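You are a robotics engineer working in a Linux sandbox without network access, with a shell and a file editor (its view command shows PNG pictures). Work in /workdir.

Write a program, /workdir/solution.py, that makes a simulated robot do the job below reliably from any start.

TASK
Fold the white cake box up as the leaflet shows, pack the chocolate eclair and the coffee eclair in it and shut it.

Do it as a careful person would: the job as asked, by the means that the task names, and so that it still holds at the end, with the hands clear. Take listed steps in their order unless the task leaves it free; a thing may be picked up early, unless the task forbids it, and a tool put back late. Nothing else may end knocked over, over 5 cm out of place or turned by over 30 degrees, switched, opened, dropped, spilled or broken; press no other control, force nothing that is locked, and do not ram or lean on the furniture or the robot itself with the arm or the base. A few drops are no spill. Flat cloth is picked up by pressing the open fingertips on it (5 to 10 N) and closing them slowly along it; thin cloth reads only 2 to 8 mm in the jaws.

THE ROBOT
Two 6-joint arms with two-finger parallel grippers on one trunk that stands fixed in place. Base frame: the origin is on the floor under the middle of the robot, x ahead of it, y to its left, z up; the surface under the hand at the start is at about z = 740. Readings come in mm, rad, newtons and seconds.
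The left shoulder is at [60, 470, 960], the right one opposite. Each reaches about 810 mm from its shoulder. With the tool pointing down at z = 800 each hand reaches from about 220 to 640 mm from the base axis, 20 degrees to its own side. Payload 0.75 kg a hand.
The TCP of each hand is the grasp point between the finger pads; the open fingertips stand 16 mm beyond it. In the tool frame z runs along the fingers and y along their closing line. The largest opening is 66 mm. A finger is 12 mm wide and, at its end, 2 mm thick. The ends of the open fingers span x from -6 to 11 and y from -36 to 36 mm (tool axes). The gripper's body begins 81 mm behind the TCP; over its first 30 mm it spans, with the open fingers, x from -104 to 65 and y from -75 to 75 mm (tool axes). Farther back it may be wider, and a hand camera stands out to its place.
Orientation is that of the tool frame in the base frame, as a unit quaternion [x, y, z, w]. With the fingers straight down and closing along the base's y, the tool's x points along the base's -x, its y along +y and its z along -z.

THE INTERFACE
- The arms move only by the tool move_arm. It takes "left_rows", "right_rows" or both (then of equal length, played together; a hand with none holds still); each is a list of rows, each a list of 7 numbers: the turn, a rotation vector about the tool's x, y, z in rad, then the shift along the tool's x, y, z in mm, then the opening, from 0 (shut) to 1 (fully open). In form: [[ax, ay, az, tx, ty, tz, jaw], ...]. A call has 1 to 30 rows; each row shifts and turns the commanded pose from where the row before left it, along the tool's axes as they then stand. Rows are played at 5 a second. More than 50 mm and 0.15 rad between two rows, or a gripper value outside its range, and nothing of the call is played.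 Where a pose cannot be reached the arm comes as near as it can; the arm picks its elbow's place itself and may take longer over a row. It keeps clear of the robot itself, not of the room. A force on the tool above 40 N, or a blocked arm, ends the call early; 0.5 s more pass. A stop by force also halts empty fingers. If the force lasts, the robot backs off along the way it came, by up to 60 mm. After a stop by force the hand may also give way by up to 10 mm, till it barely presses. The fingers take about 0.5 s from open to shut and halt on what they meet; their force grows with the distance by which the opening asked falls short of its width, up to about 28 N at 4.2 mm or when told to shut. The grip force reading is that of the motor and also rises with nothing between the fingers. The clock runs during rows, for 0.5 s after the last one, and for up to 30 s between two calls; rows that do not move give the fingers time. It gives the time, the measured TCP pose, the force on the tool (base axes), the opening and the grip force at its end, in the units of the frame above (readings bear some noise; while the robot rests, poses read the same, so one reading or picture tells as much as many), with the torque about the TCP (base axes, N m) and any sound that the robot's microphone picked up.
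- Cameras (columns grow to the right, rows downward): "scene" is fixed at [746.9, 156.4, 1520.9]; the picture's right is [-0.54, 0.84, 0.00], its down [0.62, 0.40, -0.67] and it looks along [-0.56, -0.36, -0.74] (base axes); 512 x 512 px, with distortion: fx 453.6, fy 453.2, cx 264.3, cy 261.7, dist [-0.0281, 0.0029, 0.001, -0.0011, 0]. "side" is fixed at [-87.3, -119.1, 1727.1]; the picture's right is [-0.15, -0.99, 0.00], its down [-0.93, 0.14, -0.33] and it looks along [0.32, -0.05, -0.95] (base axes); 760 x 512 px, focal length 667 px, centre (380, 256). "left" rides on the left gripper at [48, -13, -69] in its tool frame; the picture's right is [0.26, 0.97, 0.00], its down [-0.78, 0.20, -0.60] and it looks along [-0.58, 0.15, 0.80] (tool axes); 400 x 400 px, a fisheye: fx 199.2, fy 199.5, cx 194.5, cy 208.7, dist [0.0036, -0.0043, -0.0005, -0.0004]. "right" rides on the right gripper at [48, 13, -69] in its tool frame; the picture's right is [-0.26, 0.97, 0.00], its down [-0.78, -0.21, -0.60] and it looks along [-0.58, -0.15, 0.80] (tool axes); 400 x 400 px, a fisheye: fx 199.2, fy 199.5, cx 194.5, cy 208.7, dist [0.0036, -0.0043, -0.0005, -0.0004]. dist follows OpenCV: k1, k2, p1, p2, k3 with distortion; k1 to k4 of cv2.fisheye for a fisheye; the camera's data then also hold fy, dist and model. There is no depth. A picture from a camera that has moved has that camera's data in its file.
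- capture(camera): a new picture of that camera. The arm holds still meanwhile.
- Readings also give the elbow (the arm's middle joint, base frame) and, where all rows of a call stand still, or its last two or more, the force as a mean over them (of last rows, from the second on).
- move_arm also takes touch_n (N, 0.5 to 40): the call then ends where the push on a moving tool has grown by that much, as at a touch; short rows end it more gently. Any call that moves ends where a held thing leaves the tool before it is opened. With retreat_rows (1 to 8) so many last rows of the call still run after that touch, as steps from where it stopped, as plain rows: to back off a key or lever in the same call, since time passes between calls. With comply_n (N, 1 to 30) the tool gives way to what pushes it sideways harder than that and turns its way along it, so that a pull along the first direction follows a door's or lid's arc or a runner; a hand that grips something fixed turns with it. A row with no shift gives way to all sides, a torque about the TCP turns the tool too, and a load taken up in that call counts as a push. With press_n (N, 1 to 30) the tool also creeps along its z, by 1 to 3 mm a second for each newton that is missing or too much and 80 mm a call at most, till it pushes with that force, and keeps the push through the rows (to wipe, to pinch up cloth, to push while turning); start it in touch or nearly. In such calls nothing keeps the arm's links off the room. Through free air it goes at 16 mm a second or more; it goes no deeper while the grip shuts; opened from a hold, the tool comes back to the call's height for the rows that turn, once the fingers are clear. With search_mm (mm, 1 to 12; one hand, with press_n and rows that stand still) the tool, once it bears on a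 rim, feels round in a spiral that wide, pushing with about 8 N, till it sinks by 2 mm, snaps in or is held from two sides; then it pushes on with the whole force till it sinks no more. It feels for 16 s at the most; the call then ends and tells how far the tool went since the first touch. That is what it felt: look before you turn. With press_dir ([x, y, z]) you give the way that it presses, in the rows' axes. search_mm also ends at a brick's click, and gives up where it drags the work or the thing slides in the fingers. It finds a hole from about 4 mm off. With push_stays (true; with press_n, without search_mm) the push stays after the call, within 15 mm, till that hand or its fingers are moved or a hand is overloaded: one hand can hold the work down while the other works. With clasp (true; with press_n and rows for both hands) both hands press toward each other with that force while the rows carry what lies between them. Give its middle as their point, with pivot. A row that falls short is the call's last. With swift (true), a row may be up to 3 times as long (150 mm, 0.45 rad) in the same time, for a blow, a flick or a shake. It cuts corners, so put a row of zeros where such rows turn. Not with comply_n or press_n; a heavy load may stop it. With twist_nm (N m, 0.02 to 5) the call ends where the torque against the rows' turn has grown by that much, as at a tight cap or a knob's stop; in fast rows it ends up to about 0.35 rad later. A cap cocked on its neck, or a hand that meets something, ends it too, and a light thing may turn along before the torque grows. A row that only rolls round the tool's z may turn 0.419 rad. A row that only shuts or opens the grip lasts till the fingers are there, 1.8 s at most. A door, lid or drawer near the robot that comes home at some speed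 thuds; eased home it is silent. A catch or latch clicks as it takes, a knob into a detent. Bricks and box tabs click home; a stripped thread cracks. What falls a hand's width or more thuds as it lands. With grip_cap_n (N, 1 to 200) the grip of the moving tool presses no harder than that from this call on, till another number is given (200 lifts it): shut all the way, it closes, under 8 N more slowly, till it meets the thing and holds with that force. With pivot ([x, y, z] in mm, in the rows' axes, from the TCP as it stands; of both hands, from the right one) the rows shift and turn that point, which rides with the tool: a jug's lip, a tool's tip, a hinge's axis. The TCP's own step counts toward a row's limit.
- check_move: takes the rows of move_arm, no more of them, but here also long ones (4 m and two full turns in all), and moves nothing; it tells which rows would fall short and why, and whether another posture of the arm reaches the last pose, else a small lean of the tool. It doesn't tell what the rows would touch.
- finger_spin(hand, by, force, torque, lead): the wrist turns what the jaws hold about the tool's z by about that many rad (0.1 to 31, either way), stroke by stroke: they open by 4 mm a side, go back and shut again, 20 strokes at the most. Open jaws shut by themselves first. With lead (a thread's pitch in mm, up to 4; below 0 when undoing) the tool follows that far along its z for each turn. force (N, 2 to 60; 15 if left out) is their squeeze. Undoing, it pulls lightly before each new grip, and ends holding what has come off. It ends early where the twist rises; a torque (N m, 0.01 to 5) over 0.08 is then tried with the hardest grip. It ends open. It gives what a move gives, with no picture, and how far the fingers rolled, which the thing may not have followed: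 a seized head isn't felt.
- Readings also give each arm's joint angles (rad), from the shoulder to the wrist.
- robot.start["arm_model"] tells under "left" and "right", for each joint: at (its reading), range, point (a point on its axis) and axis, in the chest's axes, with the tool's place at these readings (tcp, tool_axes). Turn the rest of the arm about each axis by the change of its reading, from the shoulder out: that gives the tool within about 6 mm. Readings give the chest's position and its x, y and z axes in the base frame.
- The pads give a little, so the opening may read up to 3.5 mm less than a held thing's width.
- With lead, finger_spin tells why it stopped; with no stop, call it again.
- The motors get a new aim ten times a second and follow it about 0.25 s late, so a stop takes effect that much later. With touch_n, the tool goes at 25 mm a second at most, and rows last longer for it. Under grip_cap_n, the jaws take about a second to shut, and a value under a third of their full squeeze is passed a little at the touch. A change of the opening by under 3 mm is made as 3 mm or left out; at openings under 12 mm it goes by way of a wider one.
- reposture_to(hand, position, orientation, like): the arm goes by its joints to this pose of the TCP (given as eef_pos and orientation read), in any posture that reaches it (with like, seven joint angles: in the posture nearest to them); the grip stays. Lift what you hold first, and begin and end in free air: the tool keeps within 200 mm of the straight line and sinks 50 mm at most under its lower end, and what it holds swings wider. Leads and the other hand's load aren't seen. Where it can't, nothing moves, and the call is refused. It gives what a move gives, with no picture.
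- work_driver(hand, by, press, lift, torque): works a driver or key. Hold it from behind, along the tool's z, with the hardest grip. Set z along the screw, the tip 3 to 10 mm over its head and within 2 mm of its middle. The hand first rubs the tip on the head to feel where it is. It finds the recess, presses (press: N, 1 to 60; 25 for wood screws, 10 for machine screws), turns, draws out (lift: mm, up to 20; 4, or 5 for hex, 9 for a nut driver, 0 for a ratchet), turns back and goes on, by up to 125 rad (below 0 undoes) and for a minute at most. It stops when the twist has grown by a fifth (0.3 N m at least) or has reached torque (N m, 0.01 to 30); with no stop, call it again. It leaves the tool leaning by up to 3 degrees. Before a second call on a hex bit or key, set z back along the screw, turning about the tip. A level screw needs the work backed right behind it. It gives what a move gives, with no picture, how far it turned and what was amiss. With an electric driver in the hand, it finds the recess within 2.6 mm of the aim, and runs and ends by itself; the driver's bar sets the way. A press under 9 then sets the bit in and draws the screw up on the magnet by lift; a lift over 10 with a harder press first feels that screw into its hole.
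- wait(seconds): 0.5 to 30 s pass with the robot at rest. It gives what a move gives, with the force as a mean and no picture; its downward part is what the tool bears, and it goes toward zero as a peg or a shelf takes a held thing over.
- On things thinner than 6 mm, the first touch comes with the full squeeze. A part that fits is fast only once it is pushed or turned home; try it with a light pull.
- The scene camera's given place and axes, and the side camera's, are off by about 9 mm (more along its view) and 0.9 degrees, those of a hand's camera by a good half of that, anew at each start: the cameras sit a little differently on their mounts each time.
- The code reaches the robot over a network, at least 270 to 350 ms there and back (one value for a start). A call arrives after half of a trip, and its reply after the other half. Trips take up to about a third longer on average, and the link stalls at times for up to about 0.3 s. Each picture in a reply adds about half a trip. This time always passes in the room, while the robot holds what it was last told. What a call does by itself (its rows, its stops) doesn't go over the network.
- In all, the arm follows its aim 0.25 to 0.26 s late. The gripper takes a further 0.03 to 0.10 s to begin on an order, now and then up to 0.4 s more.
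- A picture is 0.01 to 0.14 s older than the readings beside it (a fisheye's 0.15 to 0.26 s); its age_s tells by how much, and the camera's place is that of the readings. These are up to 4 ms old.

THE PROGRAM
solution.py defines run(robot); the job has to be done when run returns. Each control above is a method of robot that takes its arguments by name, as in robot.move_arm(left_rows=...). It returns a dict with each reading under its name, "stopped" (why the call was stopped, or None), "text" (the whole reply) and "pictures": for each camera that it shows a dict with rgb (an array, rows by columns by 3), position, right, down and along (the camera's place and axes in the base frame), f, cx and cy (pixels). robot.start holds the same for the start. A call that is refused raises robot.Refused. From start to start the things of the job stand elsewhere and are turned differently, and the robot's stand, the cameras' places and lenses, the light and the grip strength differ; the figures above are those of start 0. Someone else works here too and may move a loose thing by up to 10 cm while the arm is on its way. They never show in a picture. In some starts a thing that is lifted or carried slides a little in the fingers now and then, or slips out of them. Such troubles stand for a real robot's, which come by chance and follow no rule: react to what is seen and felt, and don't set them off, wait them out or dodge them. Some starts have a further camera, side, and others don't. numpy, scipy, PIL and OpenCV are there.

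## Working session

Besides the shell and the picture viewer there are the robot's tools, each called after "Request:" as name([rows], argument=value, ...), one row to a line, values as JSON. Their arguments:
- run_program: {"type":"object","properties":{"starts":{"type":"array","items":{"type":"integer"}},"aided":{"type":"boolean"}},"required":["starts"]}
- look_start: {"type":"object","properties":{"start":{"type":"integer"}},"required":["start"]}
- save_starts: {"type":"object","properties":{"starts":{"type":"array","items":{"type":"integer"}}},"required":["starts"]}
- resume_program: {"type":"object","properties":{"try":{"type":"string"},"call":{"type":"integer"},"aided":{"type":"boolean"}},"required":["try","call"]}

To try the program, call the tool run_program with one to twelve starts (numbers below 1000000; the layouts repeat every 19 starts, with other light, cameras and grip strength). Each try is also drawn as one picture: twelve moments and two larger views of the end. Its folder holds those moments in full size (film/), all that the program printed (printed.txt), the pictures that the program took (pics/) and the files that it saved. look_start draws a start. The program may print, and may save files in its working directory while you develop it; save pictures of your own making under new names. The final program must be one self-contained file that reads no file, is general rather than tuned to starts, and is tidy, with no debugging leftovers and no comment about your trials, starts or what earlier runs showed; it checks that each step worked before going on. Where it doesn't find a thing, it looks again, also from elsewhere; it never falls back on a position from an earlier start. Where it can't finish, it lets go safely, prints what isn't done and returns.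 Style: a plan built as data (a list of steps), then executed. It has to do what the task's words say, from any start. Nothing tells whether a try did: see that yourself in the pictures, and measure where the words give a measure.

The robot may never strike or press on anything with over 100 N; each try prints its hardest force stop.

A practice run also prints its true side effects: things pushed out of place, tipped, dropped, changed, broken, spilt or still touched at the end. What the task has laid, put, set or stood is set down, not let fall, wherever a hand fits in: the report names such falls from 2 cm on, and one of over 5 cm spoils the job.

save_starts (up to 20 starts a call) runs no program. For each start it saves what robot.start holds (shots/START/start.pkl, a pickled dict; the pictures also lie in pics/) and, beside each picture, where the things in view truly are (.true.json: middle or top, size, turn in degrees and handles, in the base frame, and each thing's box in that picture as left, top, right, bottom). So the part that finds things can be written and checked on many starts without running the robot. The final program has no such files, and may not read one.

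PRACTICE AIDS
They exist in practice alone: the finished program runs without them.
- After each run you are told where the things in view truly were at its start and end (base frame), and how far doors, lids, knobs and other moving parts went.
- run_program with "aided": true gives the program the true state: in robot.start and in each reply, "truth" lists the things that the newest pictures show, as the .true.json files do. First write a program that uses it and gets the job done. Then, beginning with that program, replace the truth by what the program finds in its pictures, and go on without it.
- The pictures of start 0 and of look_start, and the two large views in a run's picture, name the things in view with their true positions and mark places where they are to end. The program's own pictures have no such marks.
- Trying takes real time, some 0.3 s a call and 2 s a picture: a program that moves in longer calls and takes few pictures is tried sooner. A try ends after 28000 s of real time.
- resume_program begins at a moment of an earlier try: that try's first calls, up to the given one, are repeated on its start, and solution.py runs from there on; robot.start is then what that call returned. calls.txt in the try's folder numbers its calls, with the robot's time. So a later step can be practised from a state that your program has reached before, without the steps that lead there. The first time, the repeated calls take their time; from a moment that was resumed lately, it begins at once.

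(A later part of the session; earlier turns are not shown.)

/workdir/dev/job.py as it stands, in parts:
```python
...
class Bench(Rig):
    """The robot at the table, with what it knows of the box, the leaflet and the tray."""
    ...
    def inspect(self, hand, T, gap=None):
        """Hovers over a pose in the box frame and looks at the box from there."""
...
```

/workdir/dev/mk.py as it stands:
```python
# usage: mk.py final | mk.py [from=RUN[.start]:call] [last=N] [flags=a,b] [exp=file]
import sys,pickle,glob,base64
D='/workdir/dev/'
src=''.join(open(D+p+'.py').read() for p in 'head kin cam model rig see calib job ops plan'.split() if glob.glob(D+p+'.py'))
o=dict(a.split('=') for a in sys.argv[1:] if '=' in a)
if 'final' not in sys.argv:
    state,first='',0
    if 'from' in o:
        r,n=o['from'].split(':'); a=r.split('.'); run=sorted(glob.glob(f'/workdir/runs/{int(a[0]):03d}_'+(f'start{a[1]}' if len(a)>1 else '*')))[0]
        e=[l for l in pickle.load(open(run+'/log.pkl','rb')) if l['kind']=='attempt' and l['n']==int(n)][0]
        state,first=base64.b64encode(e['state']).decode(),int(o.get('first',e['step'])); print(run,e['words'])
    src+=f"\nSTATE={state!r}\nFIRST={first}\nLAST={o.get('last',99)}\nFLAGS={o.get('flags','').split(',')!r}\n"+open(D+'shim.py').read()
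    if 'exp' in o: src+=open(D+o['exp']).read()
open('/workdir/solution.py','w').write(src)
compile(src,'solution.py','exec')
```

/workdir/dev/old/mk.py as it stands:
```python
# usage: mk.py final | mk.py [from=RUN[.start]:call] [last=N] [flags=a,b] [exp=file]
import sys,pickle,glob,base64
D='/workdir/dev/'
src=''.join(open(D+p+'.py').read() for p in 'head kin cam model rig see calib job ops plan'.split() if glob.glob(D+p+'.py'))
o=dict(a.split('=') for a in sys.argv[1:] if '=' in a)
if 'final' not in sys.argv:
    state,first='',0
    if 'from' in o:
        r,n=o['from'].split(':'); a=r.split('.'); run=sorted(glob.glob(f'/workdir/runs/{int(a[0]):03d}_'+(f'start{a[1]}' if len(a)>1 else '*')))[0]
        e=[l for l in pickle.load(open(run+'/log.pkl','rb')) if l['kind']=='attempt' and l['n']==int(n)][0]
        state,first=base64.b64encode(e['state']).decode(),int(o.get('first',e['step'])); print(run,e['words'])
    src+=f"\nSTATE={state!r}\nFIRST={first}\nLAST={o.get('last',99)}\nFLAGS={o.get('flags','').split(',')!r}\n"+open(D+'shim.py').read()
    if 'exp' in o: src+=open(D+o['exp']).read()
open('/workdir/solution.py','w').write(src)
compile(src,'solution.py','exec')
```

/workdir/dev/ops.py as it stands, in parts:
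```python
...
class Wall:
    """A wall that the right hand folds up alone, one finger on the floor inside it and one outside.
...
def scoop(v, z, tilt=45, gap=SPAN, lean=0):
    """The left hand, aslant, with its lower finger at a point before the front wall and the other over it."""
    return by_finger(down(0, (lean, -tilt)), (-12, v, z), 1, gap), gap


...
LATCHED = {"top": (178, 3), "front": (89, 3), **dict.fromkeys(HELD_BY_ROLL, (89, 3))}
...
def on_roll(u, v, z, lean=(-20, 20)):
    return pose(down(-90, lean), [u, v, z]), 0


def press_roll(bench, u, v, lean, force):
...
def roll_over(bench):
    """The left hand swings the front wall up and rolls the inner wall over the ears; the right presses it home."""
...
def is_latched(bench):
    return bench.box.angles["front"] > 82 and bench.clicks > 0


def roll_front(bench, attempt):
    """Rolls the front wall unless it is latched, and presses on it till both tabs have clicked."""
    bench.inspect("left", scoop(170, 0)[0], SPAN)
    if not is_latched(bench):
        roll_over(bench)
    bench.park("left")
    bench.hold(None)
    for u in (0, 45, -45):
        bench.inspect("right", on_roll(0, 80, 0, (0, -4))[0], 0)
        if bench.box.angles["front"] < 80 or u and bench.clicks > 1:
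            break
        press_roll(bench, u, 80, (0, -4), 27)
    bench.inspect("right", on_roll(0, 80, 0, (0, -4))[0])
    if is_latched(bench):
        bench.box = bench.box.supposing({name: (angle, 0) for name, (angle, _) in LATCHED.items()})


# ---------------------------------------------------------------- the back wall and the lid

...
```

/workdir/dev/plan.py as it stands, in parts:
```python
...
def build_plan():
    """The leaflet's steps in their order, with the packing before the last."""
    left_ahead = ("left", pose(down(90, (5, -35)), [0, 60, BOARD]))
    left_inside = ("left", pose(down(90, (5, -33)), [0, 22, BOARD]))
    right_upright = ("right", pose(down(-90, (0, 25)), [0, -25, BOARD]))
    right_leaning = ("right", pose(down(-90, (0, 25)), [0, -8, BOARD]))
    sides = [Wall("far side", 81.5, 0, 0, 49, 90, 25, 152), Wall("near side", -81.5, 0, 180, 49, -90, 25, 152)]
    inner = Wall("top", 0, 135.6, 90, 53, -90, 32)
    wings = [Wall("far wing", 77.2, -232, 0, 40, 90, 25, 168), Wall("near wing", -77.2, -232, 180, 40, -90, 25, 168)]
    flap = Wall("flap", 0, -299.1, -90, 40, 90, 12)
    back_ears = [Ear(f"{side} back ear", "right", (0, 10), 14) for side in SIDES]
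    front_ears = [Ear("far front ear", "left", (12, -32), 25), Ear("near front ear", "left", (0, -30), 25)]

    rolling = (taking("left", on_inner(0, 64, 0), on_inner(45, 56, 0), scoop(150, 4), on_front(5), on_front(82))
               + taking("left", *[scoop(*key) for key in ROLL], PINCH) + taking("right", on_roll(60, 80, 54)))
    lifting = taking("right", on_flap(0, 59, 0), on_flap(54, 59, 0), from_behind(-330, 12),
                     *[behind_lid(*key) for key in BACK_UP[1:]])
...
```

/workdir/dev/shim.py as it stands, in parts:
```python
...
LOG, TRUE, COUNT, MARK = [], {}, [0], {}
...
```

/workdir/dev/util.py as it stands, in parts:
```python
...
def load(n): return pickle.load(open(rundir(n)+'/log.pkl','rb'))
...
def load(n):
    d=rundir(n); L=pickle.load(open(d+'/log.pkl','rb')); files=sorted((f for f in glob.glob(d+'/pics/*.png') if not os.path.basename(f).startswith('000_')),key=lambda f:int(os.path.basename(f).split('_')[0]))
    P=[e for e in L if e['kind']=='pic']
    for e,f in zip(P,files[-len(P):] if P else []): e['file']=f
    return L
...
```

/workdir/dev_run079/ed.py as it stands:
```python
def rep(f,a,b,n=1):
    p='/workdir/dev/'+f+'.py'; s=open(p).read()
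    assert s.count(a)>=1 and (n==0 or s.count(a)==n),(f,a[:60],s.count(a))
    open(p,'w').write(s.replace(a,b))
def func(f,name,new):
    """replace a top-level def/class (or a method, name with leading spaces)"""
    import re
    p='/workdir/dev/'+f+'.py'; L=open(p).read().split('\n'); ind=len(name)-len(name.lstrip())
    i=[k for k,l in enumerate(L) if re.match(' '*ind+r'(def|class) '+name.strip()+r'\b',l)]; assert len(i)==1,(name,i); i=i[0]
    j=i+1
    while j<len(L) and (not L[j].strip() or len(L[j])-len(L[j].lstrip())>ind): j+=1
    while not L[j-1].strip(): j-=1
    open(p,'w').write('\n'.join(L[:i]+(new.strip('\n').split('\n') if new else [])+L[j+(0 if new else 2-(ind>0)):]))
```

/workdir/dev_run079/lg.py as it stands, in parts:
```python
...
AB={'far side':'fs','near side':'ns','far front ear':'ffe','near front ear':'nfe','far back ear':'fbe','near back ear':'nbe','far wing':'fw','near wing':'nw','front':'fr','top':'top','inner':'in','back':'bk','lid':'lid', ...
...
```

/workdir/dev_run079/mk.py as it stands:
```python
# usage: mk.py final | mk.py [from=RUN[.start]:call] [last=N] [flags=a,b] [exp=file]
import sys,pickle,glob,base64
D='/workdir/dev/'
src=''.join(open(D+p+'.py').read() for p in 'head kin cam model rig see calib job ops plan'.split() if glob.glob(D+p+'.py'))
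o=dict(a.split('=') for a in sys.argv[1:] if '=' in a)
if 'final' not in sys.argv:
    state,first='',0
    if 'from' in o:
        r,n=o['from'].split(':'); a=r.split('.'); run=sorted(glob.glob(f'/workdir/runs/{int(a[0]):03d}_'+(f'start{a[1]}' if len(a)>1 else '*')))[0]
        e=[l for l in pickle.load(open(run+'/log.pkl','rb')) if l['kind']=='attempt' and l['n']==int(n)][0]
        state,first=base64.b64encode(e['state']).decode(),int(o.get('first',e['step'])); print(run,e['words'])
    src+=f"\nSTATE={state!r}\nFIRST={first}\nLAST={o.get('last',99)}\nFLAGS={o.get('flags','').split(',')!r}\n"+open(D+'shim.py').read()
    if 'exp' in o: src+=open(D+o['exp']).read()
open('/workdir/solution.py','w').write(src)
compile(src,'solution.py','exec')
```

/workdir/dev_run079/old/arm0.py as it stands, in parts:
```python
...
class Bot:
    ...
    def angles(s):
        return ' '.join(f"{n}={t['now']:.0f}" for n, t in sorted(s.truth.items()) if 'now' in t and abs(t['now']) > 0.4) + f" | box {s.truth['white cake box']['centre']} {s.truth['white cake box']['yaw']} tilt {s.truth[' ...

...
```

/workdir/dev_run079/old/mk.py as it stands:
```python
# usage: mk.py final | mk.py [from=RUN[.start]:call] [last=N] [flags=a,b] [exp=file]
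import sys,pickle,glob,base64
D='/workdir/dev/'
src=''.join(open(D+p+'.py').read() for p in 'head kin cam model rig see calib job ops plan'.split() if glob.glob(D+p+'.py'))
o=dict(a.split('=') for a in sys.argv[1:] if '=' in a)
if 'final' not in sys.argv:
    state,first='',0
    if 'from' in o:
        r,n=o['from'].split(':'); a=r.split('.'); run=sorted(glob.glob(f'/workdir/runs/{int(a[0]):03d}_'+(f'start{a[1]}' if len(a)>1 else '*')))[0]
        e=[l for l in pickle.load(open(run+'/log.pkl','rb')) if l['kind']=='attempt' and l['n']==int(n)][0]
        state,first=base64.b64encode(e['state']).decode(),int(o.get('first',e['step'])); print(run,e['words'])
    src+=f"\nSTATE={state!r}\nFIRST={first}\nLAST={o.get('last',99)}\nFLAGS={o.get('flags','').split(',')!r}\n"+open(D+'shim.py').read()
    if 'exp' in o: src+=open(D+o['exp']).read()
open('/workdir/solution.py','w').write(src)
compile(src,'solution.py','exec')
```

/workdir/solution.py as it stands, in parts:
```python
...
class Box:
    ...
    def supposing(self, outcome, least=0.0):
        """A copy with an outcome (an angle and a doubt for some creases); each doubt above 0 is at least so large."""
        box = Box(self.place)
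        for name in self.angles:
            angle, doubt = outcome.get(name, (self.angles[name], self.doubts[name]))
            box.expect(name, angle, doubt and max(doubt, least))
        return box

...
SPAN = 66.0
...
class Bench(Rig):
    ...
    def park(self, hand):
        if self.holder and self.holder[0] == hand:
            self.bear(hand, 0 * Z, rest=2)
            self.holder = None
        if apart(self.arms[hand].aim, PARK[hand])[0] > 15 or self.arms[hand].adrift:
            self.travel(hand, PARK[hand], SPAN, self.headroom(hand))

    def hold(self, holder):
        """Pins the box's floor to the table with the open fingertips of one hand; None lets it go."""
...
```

View /workdir/v/m1.png

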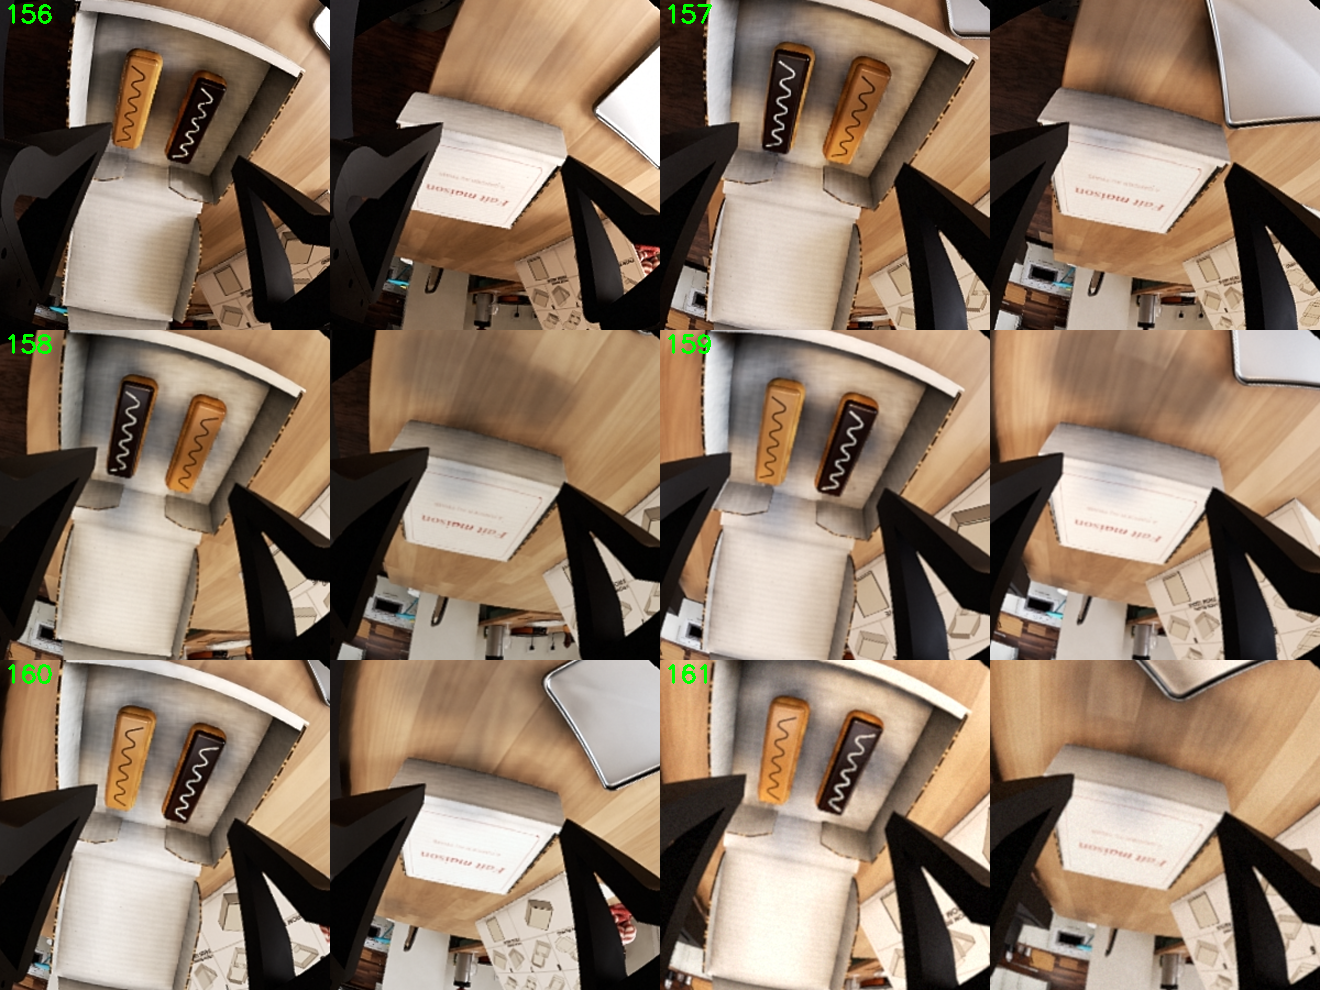

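View /workdir/v/m2.png

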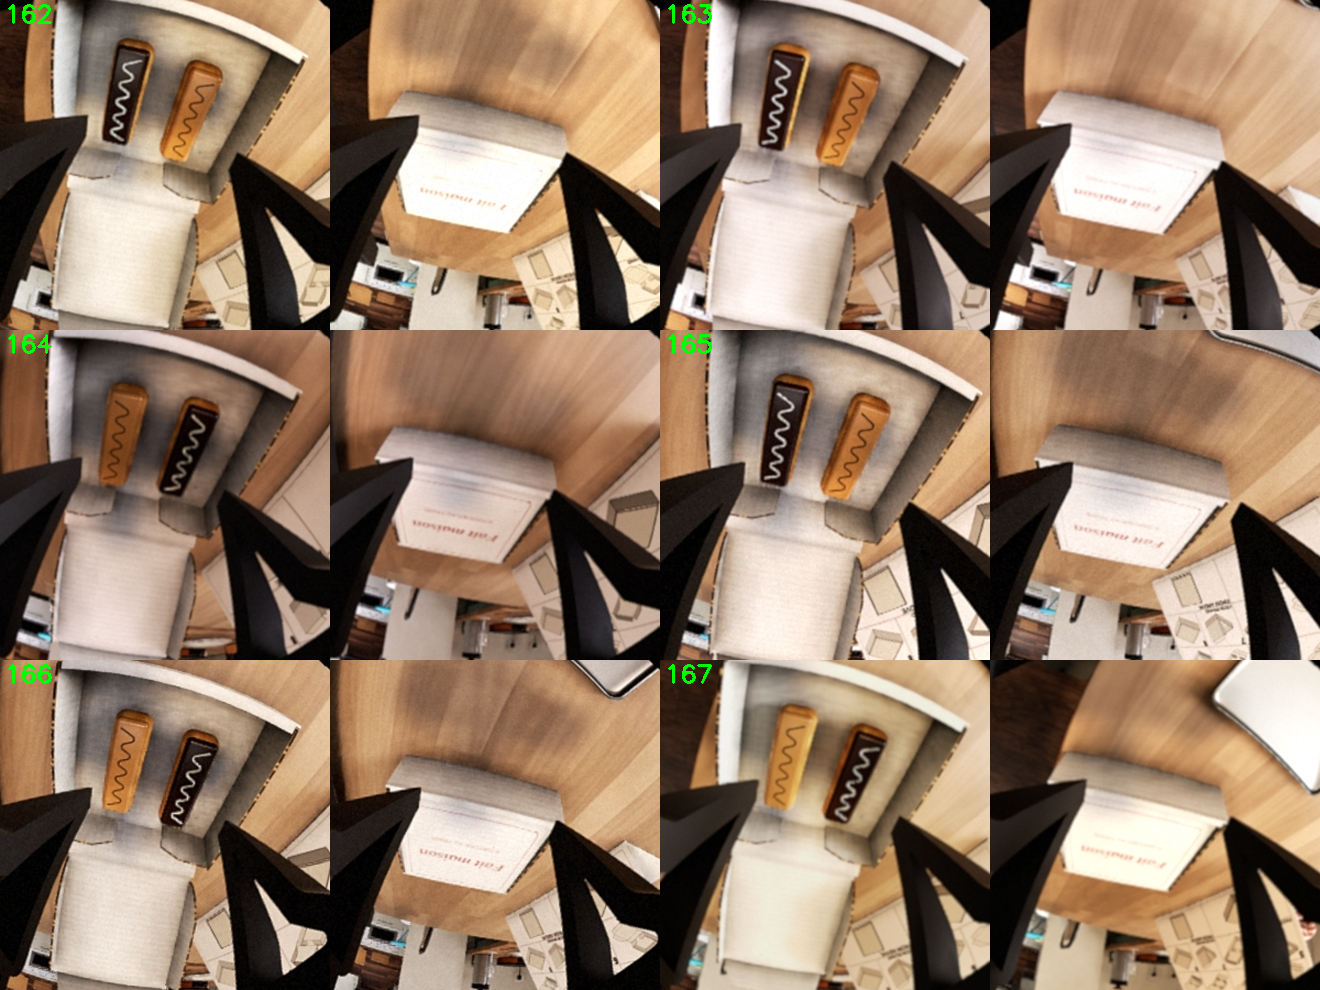

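```bash
cd /workdir/dev && cat > en.py <<'E'
# en.py RUN: true end angles; the presses on the roll (force read, top angle after)
exec(open('/workdir/dev/lg.py').read().split("if __name__")[0])
for d in sorted(glob.glob(f'/workdir/runs/{int(sys.argv[1]):03d}_*')):
    L=pickle.load(open(d+'/log.pkl','rb')); t=L[-1]['truth']; ps=[]
    for e in L:
        if e['kind']=='move' and any(s.startswith('roll_front') for s in e['stack']) and not any(s.startswith('roll_over') for s in e['stack']) and e['arms']['right']['push'][2]<-20:
            ps.append(f"F{e['r']['right_wrist_force'][2]:.0f}/{e['r']['left_wrist_force'][2]:.0f}:{e['truth']['top']['now']:.0f}"+('S' if e['r'].get('stopped') else ''))
    print(d[-3:],' '.join(f"{AB[n]}{t[n]['now']:.0f}" for n in AB if n in t and 'now' in t[n]),'|',*ps)
E
python en.py 79; python en.py 78
```

```text
144 fs90 ns90 ffe90 nfe90 fbe91 nbe91 fw89 nw97 fr89 top84 in96 bk88 lid94 fl86 | F31/-0:85
145 fs90 ns90 ffe90 nfe90 fbe90 nbe90 fw90 nw97 fr89 top88 in91 bk88 lid94 fl86 | F29/1:91
146 fs90 ns90 ffe90 nfe90 fbe90 nbe90 fw88 nw98 fr89 top86 in94 bk88 lid94 fl86 | F33/-0:88
147 fs90 ns90 ffe90 nfe90 fbe91 nbe90 fw89 nw97 fr90 top83 in96 bk88 lid93 fl86 | F31/0:85
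148 fs90 ns90 ffe90 nfe90 fbe91 nbe91 fw89 nw97 fr90 top83 in96 bk88 lid94 fl86 | F31/0:86
149 fs90 ns90 ffe90 nfe90 fbe91 nbe91 fw95 nw95 fr90 top83 in96 bk88 lid94 fl86 | F31/0:85
150 fs90 ns90 ffe90 nfe90 fbe91 nbe91 fw88 nw98 fr90 top83 in96 bk88 lid94 fl86 | F30/-0:86
151 fs90 ns90 ffe90 nfe90 fbe90 nbe90 fw88 nw97 fr89 top89 in90 bk88 lid94 fl86 | F31/-0:91
152 fs90 ns90 ffe90 nfe90 fbe90 nbe90 fw88 nw97 fr89 top85 in94 bk88 lid94 fl86 | F29/0:87
153 fs90 ns90 ffe90 nfe90 fbe90 nbe90 fw93 nw95 fr89 top85 in94 bk88 lid94 fl86 | F30/1:87
154 fs90 ns90 ffe90 nfe90 fbe90 nbe90 fw88 nw97 fr89 top92 in87 bk88 lid94 fl85 | F30/-0:93
155 fs90 ns90 ffe90 nfe90 fbe90 nbe90 fw89 nw96 fr89 top86 in93 bk88 lid94 fl86 | F30/0:88
132 fs89 ns89 ffe90 nfe90 fbe90 nbe90 fw89 nw97 fr89 top86 in94 bk87 lid92 fl88 | F29/0:87
133 fs89 ns89 ffe90 nfe90 fbe90 nbe90 fw88 nw98 fr89 top86 in93 bk88 lid90 fl90 | F30/0:88
134 fs89 ns89 ffe90 nfe90 fbe90 nbe89 fw89 nw97 fr89 top92 in87 bk88 lid93 fl87 | F27/-1:93
135 fs89 ns89 ffe90 nfe90 fbe89 nbe-36 fw88 nw96 fr89 top84 in96 bk87 lid91 fl88 | F32/1:86
136 fs90 ns90 ffe90 nfe90 fbe90 nbe89 fw88 nw97 fr89 top92 in87 bk87 lid92 fl87 | F29/-0:71 F32/-0:71 F29/-1:71 F32/-0:71 F32/-0:72 F32/-0:74 F31/-1:95
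137 fs89 ns89 ffe90 nfe90 fbe89 nbe89 fw92 nw96 fr89 top88 in91 bk87 lid91 fl88 | F29/0:89
138 fs90 ns90 ffe90 nfe90 fbe91 nbe90 fw90 nw98 fr89 top93 in86 bk88 lid93 fl87 | F27/-0:93
139 fs89 ns89 ffe90 nfe90 fbe89 nbe89 fw90 nw94 fr89 top88 in91 bk87 lid91 fl88 | F27/0:89
140 fs90 ns90 ffe90 nfe90 fbe89 nbe89 fw88 nw97 fr89 top92 in87 bk88 lid94 fl86 | F31/1:73 F29/-0:75 F32/-0:77 F28/0:93
141 fs89 ns89 ffe90 nfe90 fbe91 nbe89 fw89 nw96 fr89 top85 in94 bk87 lid90 fl89 | F31/1:87
142 fs89 ns89 ffe90 nfe90 fbe89 nbe90 fw88 nw98 fr89 top85 in94 bk88 lid90 fl89 | F30/0:87
143 fs89 ns89 ffe90 nfe90 fbe90 nbe90 fw91 nw95 fr89 top86 in94 bk88 lid91 fl88 | F32/0:87
```

```bash
cd /workdir/dev && cat > x_seat.py <<'E'

def experiment(robot):
    bench = Bench(robot); bench.outcomes = ()
    print('start', TRUE['top']['now'], bench.box.place)
    for v, lean, f in ((80,(0,-4),27),(80,(0,2),22),(80,(0,2),27),(79,(0,7),22),(79,(0,7),27),(77,(0,12),27),(79,(0,7),32)):
        bench.inspect("right", on_roll(0,80,0,lean)[0], 0); n = len(LOG)
        press_roll(bench, 0, v, lean, f)
        E = [e for e in LOG[n:] if e['kind']=='move']
        bench.inspect("right", on_roll(0,80,0,lean)[0], 0)
        print(v, lean, f, 'F', max(e['r']['right_wrist_force'][2] for e in E), 'peak', max(e['truth']['top']['now'] for e in E), 'rest', TRUE['top']['now'], TRUE['front']['now'], bench.box.place.round())
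E
python mk.py from=79.147:552 exp=x_seat.py
```

```text
/workdir/runs/079_start147 stand the lid's far wing up
```

Request:
resume_program(try="079_start147", call=552, aided=true)

```text
start 147: the program ran to its end; ended at 1361 s after 71 calls; force stops 2, the hardest at 40 N; side effects: none; picture: runs/081_start147/film.png
truly, at the start (base frame, mm): white cake box middle [400.0, -194.0, 741.0], turned 175.0 degrees; chocolate eclair middle [348.0, 199.0, 756.0], turned 77.0 degrees; white cake box inside top [400.0, -195.0, 743.0], turned 175.0 degrees; coffee eclair middle [365.0, 273.0, 756.0], turned 77.0 degrees; small baking tray middle [356.0, 236.0, 745.0], turned 77.0 degrees; white cake box right side middle [295.0, -185.0, 741.0], turned to 0.0 degrees (shut 90.0, open 0.0); white cake box front wall middle [409.0, -83.0, 741.0], turned to -0.0 degrees (shut 90.0, open 0.0); white cake box back wall middle [391.0, -305.0, 741.0], turned to -0.0 degrees (shut 90.0, open 0.0); white cake box left side middle [506.0, -202.0, 741.0], turned to 0.0 degrees (shut 90.0, open 0.0); white cake box wall top middle [412.0, -55.0, 741.0], turned to -0.0 degrees (shut 90.0, open 0.0); white cake box right front ear middle [304.0, -73.0, 741.0], turned to -0.0 degrees (shut 90.0, open 0.0); white cake box right back ear middle [286.0, -295.0, 741.0], turned to 0.0 degrees (shut 90.0, open 0.0); white cake box inner wall middle [414.0, -28.0, 741.0], turned to 0.0 degrees (shut 90.0, open 0.0); white cake box left front ear middle [515.0, -90.0, 741.0], turned to -0.0 degrees (shut 90.0, open 0.0); cake box leaflet middle [646.0, -208.0, 873.0], turned -92.0 degrees; white cake box left back ear middle [497.0, -313.0, 741.0], turned to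 0.0 degrees (shut 90.0, open 0.0)
truly, at the end (base frame, mm): white cake box middle [379.0, -101.0, 742.0], turned -179.0 degrees; chocolate eclair middle [348.0, 199.0, 756.0], turned 77.0 degrees; white cake box inside top [379.0, -103.0, 743.0], turned -179.0 degrees; coffee eclair middle [365.0, 273.0, 756.0], turned 77.0 degrees; white cake box wall top middle [378.0, -18.0, 790.0], turned to 95.0 degrees (shut 90.0, open 0.0); white cake box inner wall middle [379.0, -21.0, 766.0], turned to 85.3 degrees (shut 90.0, open 0.0); white cake box front wall middle [378.0, -14.0, 766.0], turned to 89.5 degrees (shut 90.0, open 0.0); white cake box right front ear middle [326.0, -18.0, 766.0], turned to 89.6 degrees (shut 90.0, open 0.0); white cake box left front ear middle [431.0, -17.0, 766.0], turned to 89.6 degrees (shut 90.0, open 0.0); white cake box right side middle [298.0, -102.0, 766.0], turned to 89.8 degrees (shut 90.0, open 0.0); white cake box left side middle [461.0, -100.0, 766.0], turned to 89.8 degrees (shut 90.0, open 0.0); white cake box left back ear middle [435.0, -188.0, 766.0], turned to 82.0 degrees (shut 90.0, open 0.0); white cake box right back ear middle [326.0, -190.0, 766.0], turned to 79.6 degrees (shut 90.0, open 0.0); white cake box back wall middle [380.0, -212.0, 741.0], turned to 0.0 degrees (shut 90.0, open 0.0); small baking tray middle [356.0, 236.0, 745.0], turned 77.0 degrees; white cake box lid middle [382.0, -318.0, 741.0], turned to -0.0 degrees (shut 90.0, open 0.0)
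truly, parts that move: white cake box right side turns from 90 (shut) to 0 (open) degrees: 0 at the start, 0 to 143.7 on the way, 89.8 at the end; white cake box front wall turns from 90 (shut) to 0 (open) degrees: -0 at the start, -1 to 91.2 on the way, 89.5 at the end; white cake box back wall turns from 90 (shut) to 0 (open) degrees: -0 at the start, -0.7 to 0.6 on the way, 0 at the end; white cake box left side turns from 90 (shut) to 0 (open) degrees: 0 at the start, 0 to 143 on the way, 89.8 at the end; white cake box wall top turns from 90 (shut) to 0 (open) degrees: -0 at the start, -0.1 to 95 on the way, 95 at the end; white cake box right front ear turns from 90 (shut) to 0 (open) degrees: -0 at the start, -21.2 to 132.5 on the way, 89.6 at the end; white cake box right back ear turns from 90 (shut) to 0 (open) degrees: 0 at the start, -21.2 to 136.1 on the way, 79.6 at the end; white cake box inner wall turns from 90 (shut) to 0 (open) degrees: 0 at the start, -0.2 to 121.5 on the way, 85.3 at the end
start 83.9 [ 3.78160379e+02 -1.04517535e+02 -1.83777519e-01]
80 (0, -4) 27 F 32.2 peak 85.9 rest 84.5 89.4 [ 379. -105.   -0.]
80 (0, 2) 22 F 25.4 peak 90.2 rest 88.9 89.4 [ 377. -104.   -0.]
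80 (0, 2) 27 F 32.1 peak 91.5 rest 90.1 89.4 [ 378. -104.   -0.]
79 (0, 7) 22 F 26.3 peak 93.4 rest 92.0 89.4 [ 377. -105.   -0.]
79 (0, 7) 27 F 34.4 peak 95.0 rest 95.0 89.5 [ 377. -105.   -0.]
77 (0, 12) 27 F 30.5 peak 95.0 rest 95.0 89.5 [ 377. -106.   -0.]
79 (0, 7) 32 F 36.8 peak 95.0 rest 95.0 89.5 [ 377. -106.   -0.]
```

```bash
cd /workdir/dev && grep -n "(0, -4)" ops.py plan.py; python - <<'E'
exec(open('/workdir/dev/ed.py').read())
func('ops','roll_front','''
def roll_front(bench, attempt):
    """Rolls the front wall unless it is latched, and presses on its inner edge till both tabs have clicked."""
    lean = (0, 4)
    bench.inspect("left", scoop(170, 0)[0], SPAN)
    if not is_latched(bench):
        roll_over(bench)
    bench.park("left")
    bench.hold(None)
    for u in (0, 45, -45):
        bench.inspect("right", on_roll(0, 80, 0, lean)[0], 0)
        if bench.box.angles["front"] < 80 or u and bench.clicks > 1:
            break
        press_roll(bench, u, 80, lean, 25)
    bench.inspect("right", on_roll(0, 80, 0, lean)[0])
    if is_latched(bench):
        bench.box = bench.box.supposing({name: (angle, 0) for name, (angle, _) in LATCHED.items()})
''')
rep('plan','Wall("near wing", -77.2, -232, 180, 40, -90, 25, 168)','Wall("near wing", -77.2, -232, 180, 40, -90, 25, 164)')
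E
python mk.py final; cd /workdir; cp solution.py final_v2.py; diff final_v1.py final_v2.py; grep -c "development shim\|experiment" solution.py
```

```text
ops.py:304:        bench.inspect("right", on_roll(0, 80, 0, (0, -4))[0], 0)
ops.py:307:        press_roll(bench, u, 80, (0, -4), 27)
ops.py:308:    bench.inspect("right", on_roll(0, 80, 0, (0, -4))[0])
1685c1685,1686
<     """Rolls the front wall unless it is latched, and presses on it till both tabs have clicked."""
---
>     """Rolls the front wall unless it is latched, and presses on its inner edge till both tabs have clicked."""
>     lean = (0, 4)
1692c1693
<         bench.inspect("right", on_roll(0, 80, 0, (0, -4))[0], 0)
---
>         bench.inspect("right", on_roll(0, 80, 0, lean)[0], 0)
1695,1696c1696,1697
<         press_roll(bench, u, 80, (0, -4), 27)
<     bench.inspect("right", on_roll(0, 80, 0, (0, -4))[0])
---
>         press_roll(bench, u, 80, lean, 25)
>     bench.inspect("right", on_roll(0, 80, 0, lean)[0])
2000c2001
<     wings = [Wall("far wing", 77.2, -232, 0, 40, 90, 25, 168), Wall("near wing", -77.2, -232, 180, 40, -90, 25, 168)]
---
>     wings = [Wall("far wing", 77.2, -232, 0, 40, 90, 25, 168), Wall("near wing", -77.2, -232, 180, 40, -90, 25, 164)]
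0
```

Request:
run_program(starts=[168,169,170,171,172,173,174,175,176,177,178,179])

```text
start 168: the program ran to its end; ended at 2157 s after 963 calls; force stops 2, the hardest at 40 N; side effects: none; picture: runs/082_start168/film.png
truly, at the start (base frame, mm): white cake box middle [436.0, -211.0, 741.0], turned -176.0 degrees; chocolate eclair middle [534.0, 267.0, 756.0], turned -172.0 degrees; white cake box inside top [436.0, -213.0, 743.0], turned -176.0 degrees; coffee eclair middle [459.0, 257.0, 756.0], turned -172.0 degrees; white cake box right front ear middle [323.0, -105.0, 741.0], turned to -0.0 degrees (shut 90.0, open 0.0); white cake box right side middle [330.0, -218.0, 741.0], turned to 0.0 degrees (shut 90.0, open 0.0); white cake box front wall middle [429.0, -100.0, 741.0], turned to -0.0 degrees (shut 90.0, open 0.0); white cake box wall top middle [427.0, -72.0, 741.0], turned to -0.0 degrees (shut 90.0, open 0.0); white cake box inner wall middle [425.0, -45.0, 741.0], turned to 0.0 degrees (shut 90.0, open 0.0); white cake box left front ear middle [535.0, -92.0, 741.0], turned to -0.0 degrees (shut 90.0, open 0.0); white cake box right back ear middle [337.0, -328.0, 741.0], turned to 0.0 degrees (shut 90.0, open 0.0); white cake box left side middle [542.0, -205.0, 741.0], turned to 0.0 degrees (shut 90.0, open 0.0); white cake box back wall middle [443.0, -322.0, 741.0], turned to -0.0 degrees (shut 90.0, open 0.0); white cake box left back ear middle [548.0, -315.0, 741.0], turned to 0.0 degrees (shut 90.0, open 0.0); white cake box right lid wing middle [354.0, -437.0, 741.0], turned to 0.0 degrees (shut 90.0, open 0.0); white cake box lid middle [449.0, -428.0, 741.0], turned to 0.0 degrees (shut 90.0, open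 0.0)
truly, at the end (base frame, mm): white cake box inside top [341.0, -93.0, 743.0], turned -170.0 degrees; white cake box back wall middle [356.0, -177.0, 766.0], turned to 87.6 degrees (shut 90.0, open 0.0); small baking tray middle [495.0, 262.0, 745.0], turned -172.0 degrees; white cake box right lid wing middle [267.0, -109.0, 769.0], turned to 95.7 degrees (shut 90.0, open 0.0); white cake box lid middle [342.0, -98.0, 788.0], turned to 94.2 degrees (shut 90.0, open 0.0); white cake box right side middle [260.0, -106.0, 766.0], turned to 89.5 degrees (shut 90.0, open 0.0)
truly, parts that move: white cake box right front ear turns from 90 (shut) to 0 (open) degrees: -0 at the start, -5.5 to 131.3 on the way, 89.6 at the end; white cake box right side turns from 90 (shut) to 0 (open) degrees: 0 at the start, 0 to 137.2 on the way, 89.5 at the end; white cake box front wall turns from 90 (shut) to 0 (open) degrees: -0 at the start, -0.6 to 91.9 on the way, 89.4 at the end; white cake box wall top turns from 90 (shut) to 0 (open) degrees: -0 at the start, -0.1 to 92.1 on the way, 89.7 at the end; white cake box inner wall turns from 90 (shut) to 0 (open) degrees: 0 at the start, -0.3 to 124.5 on the way, 89.4 at the end; white cake box left front ear turns from 90 (shut) to 0 (open) degrees: -0 at the start, -4.6 to 134.6 on the way, 89.6 at the end; white cake box right back ear turns from 90 (shut) to 0 (open) degrees: 0 at the start, -5.5 to 158.2 on the way, 89.5 at the end; white cake box left side turns from 90 (shut) to 0 (open) degrees: 0 at the start, 0 to 136.6 on the way, 89.5 at the end
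The box is folded, packed and shut.

start 169: the program ran to its end; ended at 2107 s after 948 calls; force stops 3, the hardest at 40 N; side effects: none; picture: runs/082_start169/film.png
truly, at the start (base frame, mm): white cake box middle [385.0, -240.0, 741.0], turned 167.0 degrees; chocolate eclair middle [431.0, 89.0, 756.0], turned 75.0 degrees; white cake box inside top [385.0, -242.0, 743.0], turned 167.0 degrees; coffee eclair middle [450.0, 163.0, 756.0], turned 75.0 degrees; small baking tray middle [440.0, 126.0, 745.0], turned 75.0 degrees; white cake box right side middle [282.0, -216.0, 741.0], turned to 0.0 degrees (shut 90.0, open 0.0); white cake box inner wall middle [424.0, -78.0, 741.0], turned to 0.0 degrees (shut 90.0, open 0.0); white cake box back wall middle [360.0, -348.0, 741.0], turned to -0.0 degrees (shut 90.0, open 0.0); white cake box right back ear middle [257.0, -323.0, 741.0], turned to 0.0 degrees (shut 90.0, open 0.0); white cake box right front ear middle [308.0, -106.0, 741.0], turned to -0.0 degrees (shut 90.0, open 0.0); white cake box front wall middle [411.0, -132.0, 741.0], turned to -0.0 degrees (shut 90.0, open 0.0); white cake box wall top middle [418.0, -105.0, 741.0], turned to -0.0 degrees (shut 90.0, open 0.0); white cake box left side middle [489.0, -265.0, 741.0], turned to 0.0 degrees (shut 90.0, open 0.0); white cake box left back ear middle [463.0, -373.0, 741.0], turned to 0.0 degrees (shut 90.0, open 0.0); white cake box left front ear middle [515.0, -155.0, 741.0], turned to -0.0 degrees (shut 90.0, open 0.0); white cake box lid middle [335.0, -452.0, 741.0], turned to 0.0 degrees (shut 90.0, open 0.0)
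truly, at the end (base frame, mm): white cake box inside top [347.0, -104.0, 743.0], turned -168.0 degrees; white cake box back wall middle [365.0, -187.0, 766.0], turned to 88.2 degrees (shut 90.0, open 0.0); white cake box right lid wing middle [274.0, -122.0, 768.0], turned to 94.3 degrees (shut 90.0, open 0.0); white cake box right side middle [267.0, -119.0, 766.0], turned to 89.6 degrees (shut 90.0, open 0.0); white cake box lid middle [348.0, -108.0, 787.0], turned to 94.1 degrees (shut 90.0, open 0.0); cake box leaflet middle [650.0, -300.0, 873.0], turned -92.0 degrees
truly, parts that move: white cake box right side turns from 90 (shut) to 0 (open) degrees: 0 at the start, 0 to 136.5 on the way, 89.6 at the end; white cake box inner wall turns from 90 (shut) to 0 (open) degrees: 0 at the start, -0.3 to 122.9 on the way, 92.4 at the end; white cake box back wall turns from 90 (shut) to 0 (open) degrees: -0 at the start, -0.3 to 90.7 on the way, 88.2 at the end; white cake box right back ear turns from 90 (shut) to 0 (open) degrees: 0 at the start, -4.1 to 153.1 on the way, 90.2 at the end; white cake box right front ear turns from 90 (shut) to 0 (open) degrees: -0 at the start, -4.1 to 132.1 on the way, 89.6 at the end; white cake box front wall turns from 90 (shut) to 0 (open) degrees: -0 at the start, -0.4 to 92.2 on the way, 89.4 at the end; white cake box wall top turns from 90 (shut) to 0 (open) degrees: -0 at the start, -0.1 to 88.6 on the way, 86.8 at the end; white cake box left side turns from 90 (shut) to 0 (open) degrees: 0 at the start, 0 to 138.8 on the way, 89.6 at the end
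pack the second eclair: the eclair is no longer where it was seen
The box is folded, packed and shut.

start 170: the program ran to its end; ended at 2482 s after 1116 calls; force stops 0; side effects: none; picture: runs/082_start170/film.png
truly, at the start (base frame, mm): white cake box middle [349.0, -184.0, 741.0], turned -170.0 degrees; chocolate eclair middle [315.0, 304.0, 756.0], turned 7.0 degrees; white cake box inside top [349.0, -185.0, 743.0], turned -170.0 degrees; coffee eclair middle [390.0, 313.0, 756.0], turned 7.0 degrees; small baking tray middle [353.0, 309.0, 745.0], turned 7.0 degrees; white cake box front wall middle [330.0, -74.0, 741.0], turned to -0.0 degrees (shut 90.0, open 0.0); white cake box wall top middle [325.0, -47.0, 741.0], turned to -0.0 degrees (shut 90.0, open 0.0); white cake box inner wall middle [320.0, -20.0, 741.0], turned to 0.0 degrees (shut 90.0, open 0.0); white cake box left front ear middle [434.0, -54.0, 741.0], turned to -0.0 degrees (shut 90.0, open 0.0); white cake box right front ear middle [225.0, -91.0, 741.0], turned to -0.0 degrees (shut 90.0, open 0.0); white cake box left side middle [454.0, -165.0, 741.0], turned to 0.0 degrees (shut 90.0, open 0.0); white cake box right side middle [245.0, -202.0, 741.0], turned to 0.0 degrees (shut 90.0, open 0.0); white cake box back wall middle [369.0, -293.0, 741.0], turned to -0.0 degrees (shut 90.0, open 0.0); cake box leaflet middle [632.0, -148.0, 873.0], turned -96.0 degrees; white cake box left back ear middle [473.0, -274.0, 741.0], turned to 0.0 degrees (shut 90.0, open 0.0); white cake box right back ear middle [264.0, -311.0, 741.0], turned to 0.0 degrees (shut 90.0, open 0.0)
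truly, at the end (base frame, mm): white cake box inside top [341.0, -93.0, 743.0], turned -174.0 degrees; small baking tray middle [353.0, 309.0, 745.0], turned 7.0 degrees; white cake box back wall middle [351.0, -178.0, 766.0], turned to 87.9 degrees (shut 90.0, open 0.0); white cake box lid middle [342.0, -98.0, 787.0], turned to 94.2 degrees (shut 90.0, open 0.0); white cake box right lid wing middle [266.0, -104.0, 768.0], turned to 93.3 degrees (shut 90.0, open 0.0); white cake box right side middle [260.0, -101.0, 766.0], turned to 89.6 degrees (shut 90.0, open 0.0)
truly, parts that move: white cake box front wall turns from 90 (shut) to 0 (open) degrees: -0 at the start, -0.2 to 91 on the way, 89.4 at the end; white cake box wall top turns from 90 (shut) to 0 (open) degrees: -0 at the start, -0.1 to 98.1 on the way, 91.7 at the end; white cake box inner wall turns from 90 (shut) to 0 (open) degrees: 0 at the start, -1.1 to 109.1 on the way, 87.4 at the end; white cake box left front ear turns from 90 (shut) to 0 (open) degrees: -0 at the start, -4.1 to 131.2 on the way, 89.6 at the end; white cake box right front ear turns from 90 (shut) to 0 (open) degrees: -0 at the start, -16.8 to 129.1 on the way, 89.6 at the end; white cake box left side turns from 90 (shut) to 0 (open) degrees: 0 at the start, 0 to 136.5 on the way, 89.6 at the end; white cake box right side turns from 90 (shut) to 0 (open) degrees: 0 at the start, 0 to 143.7 on the way, 89.6 at the end; white cake box back wall turns from 90 (shut) to 0 (open) degrees: -0 at the start, -1.1 to 90.7 on the way, 87.9 at the end
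The box is folded, packed and shut.

start 171: the program ran to its end; ended at 2391 s after 1105 calls; force stops 4, the hardest at 40 N; side effects: none; picture: runs/082_start171/film.png
truly, at the start (base frame, mm): white cake box middle [302.0, -275.0, 741.0], turned -177.0 degrees; chocolate eclair middle [295.0, 131.0, 756.0], turned -162.0 degrees; white cake box inside top [302.0, -277.0, 743.0], turned -177.0 degrees; coffee eclair middle [222.0, 108.0, 756.0], turned -162.0 degrees; white cake box left back ear middle [414.0, -380.0, 741.0], turned to 0.0 degrees (shut 90.0, open 0.0); cake box leaflet middle [586.0, -262.0, 873.0], turned -87.0 degrees; white cake box left lid wing middle [410.0, -490.0, 741.0], turned to 0.0 degrees (shut 90.0, open 0.0); white cake box back wall middle [308.0, -387.0, 741.0], turned to -0.0 degrees (shut 90.0, open 0.0); white cake box left side middle [408.0, -270.0, 741.0], turned to 0.0 degrees (shut 90.0, open 0.0); white cake box lid middle [314.0, -492.0, 741.0], turned to 0.0 degrees (shut 90.0, open 0.0); small baking tray middle [258.0, 120.0, 745.0], turned -162.0 degrees; white cake box right back ear middle [202.0, -392.0, 741.0], turned to 0.0 degrees (shut 90.0, open 0.0); white cake box left front ear middle [402.0, -157.0, 741.0], turned to -0.0 degrees (shut 90.0, open 0.0); white cake box lid flap middle [319.0, -594.0, 741.0], turned to 0.0 degrees (shut 90.0, open 0.0); white cake box right lid wing middle [218.0, -501.0, 741.0], turned to 0.0 degrees (shut 90.0, open 0.0); white cake box right side middle [196.0, -281.0, 741.0], turned to 0.0 degrees (shut 90.0, open 0.0)
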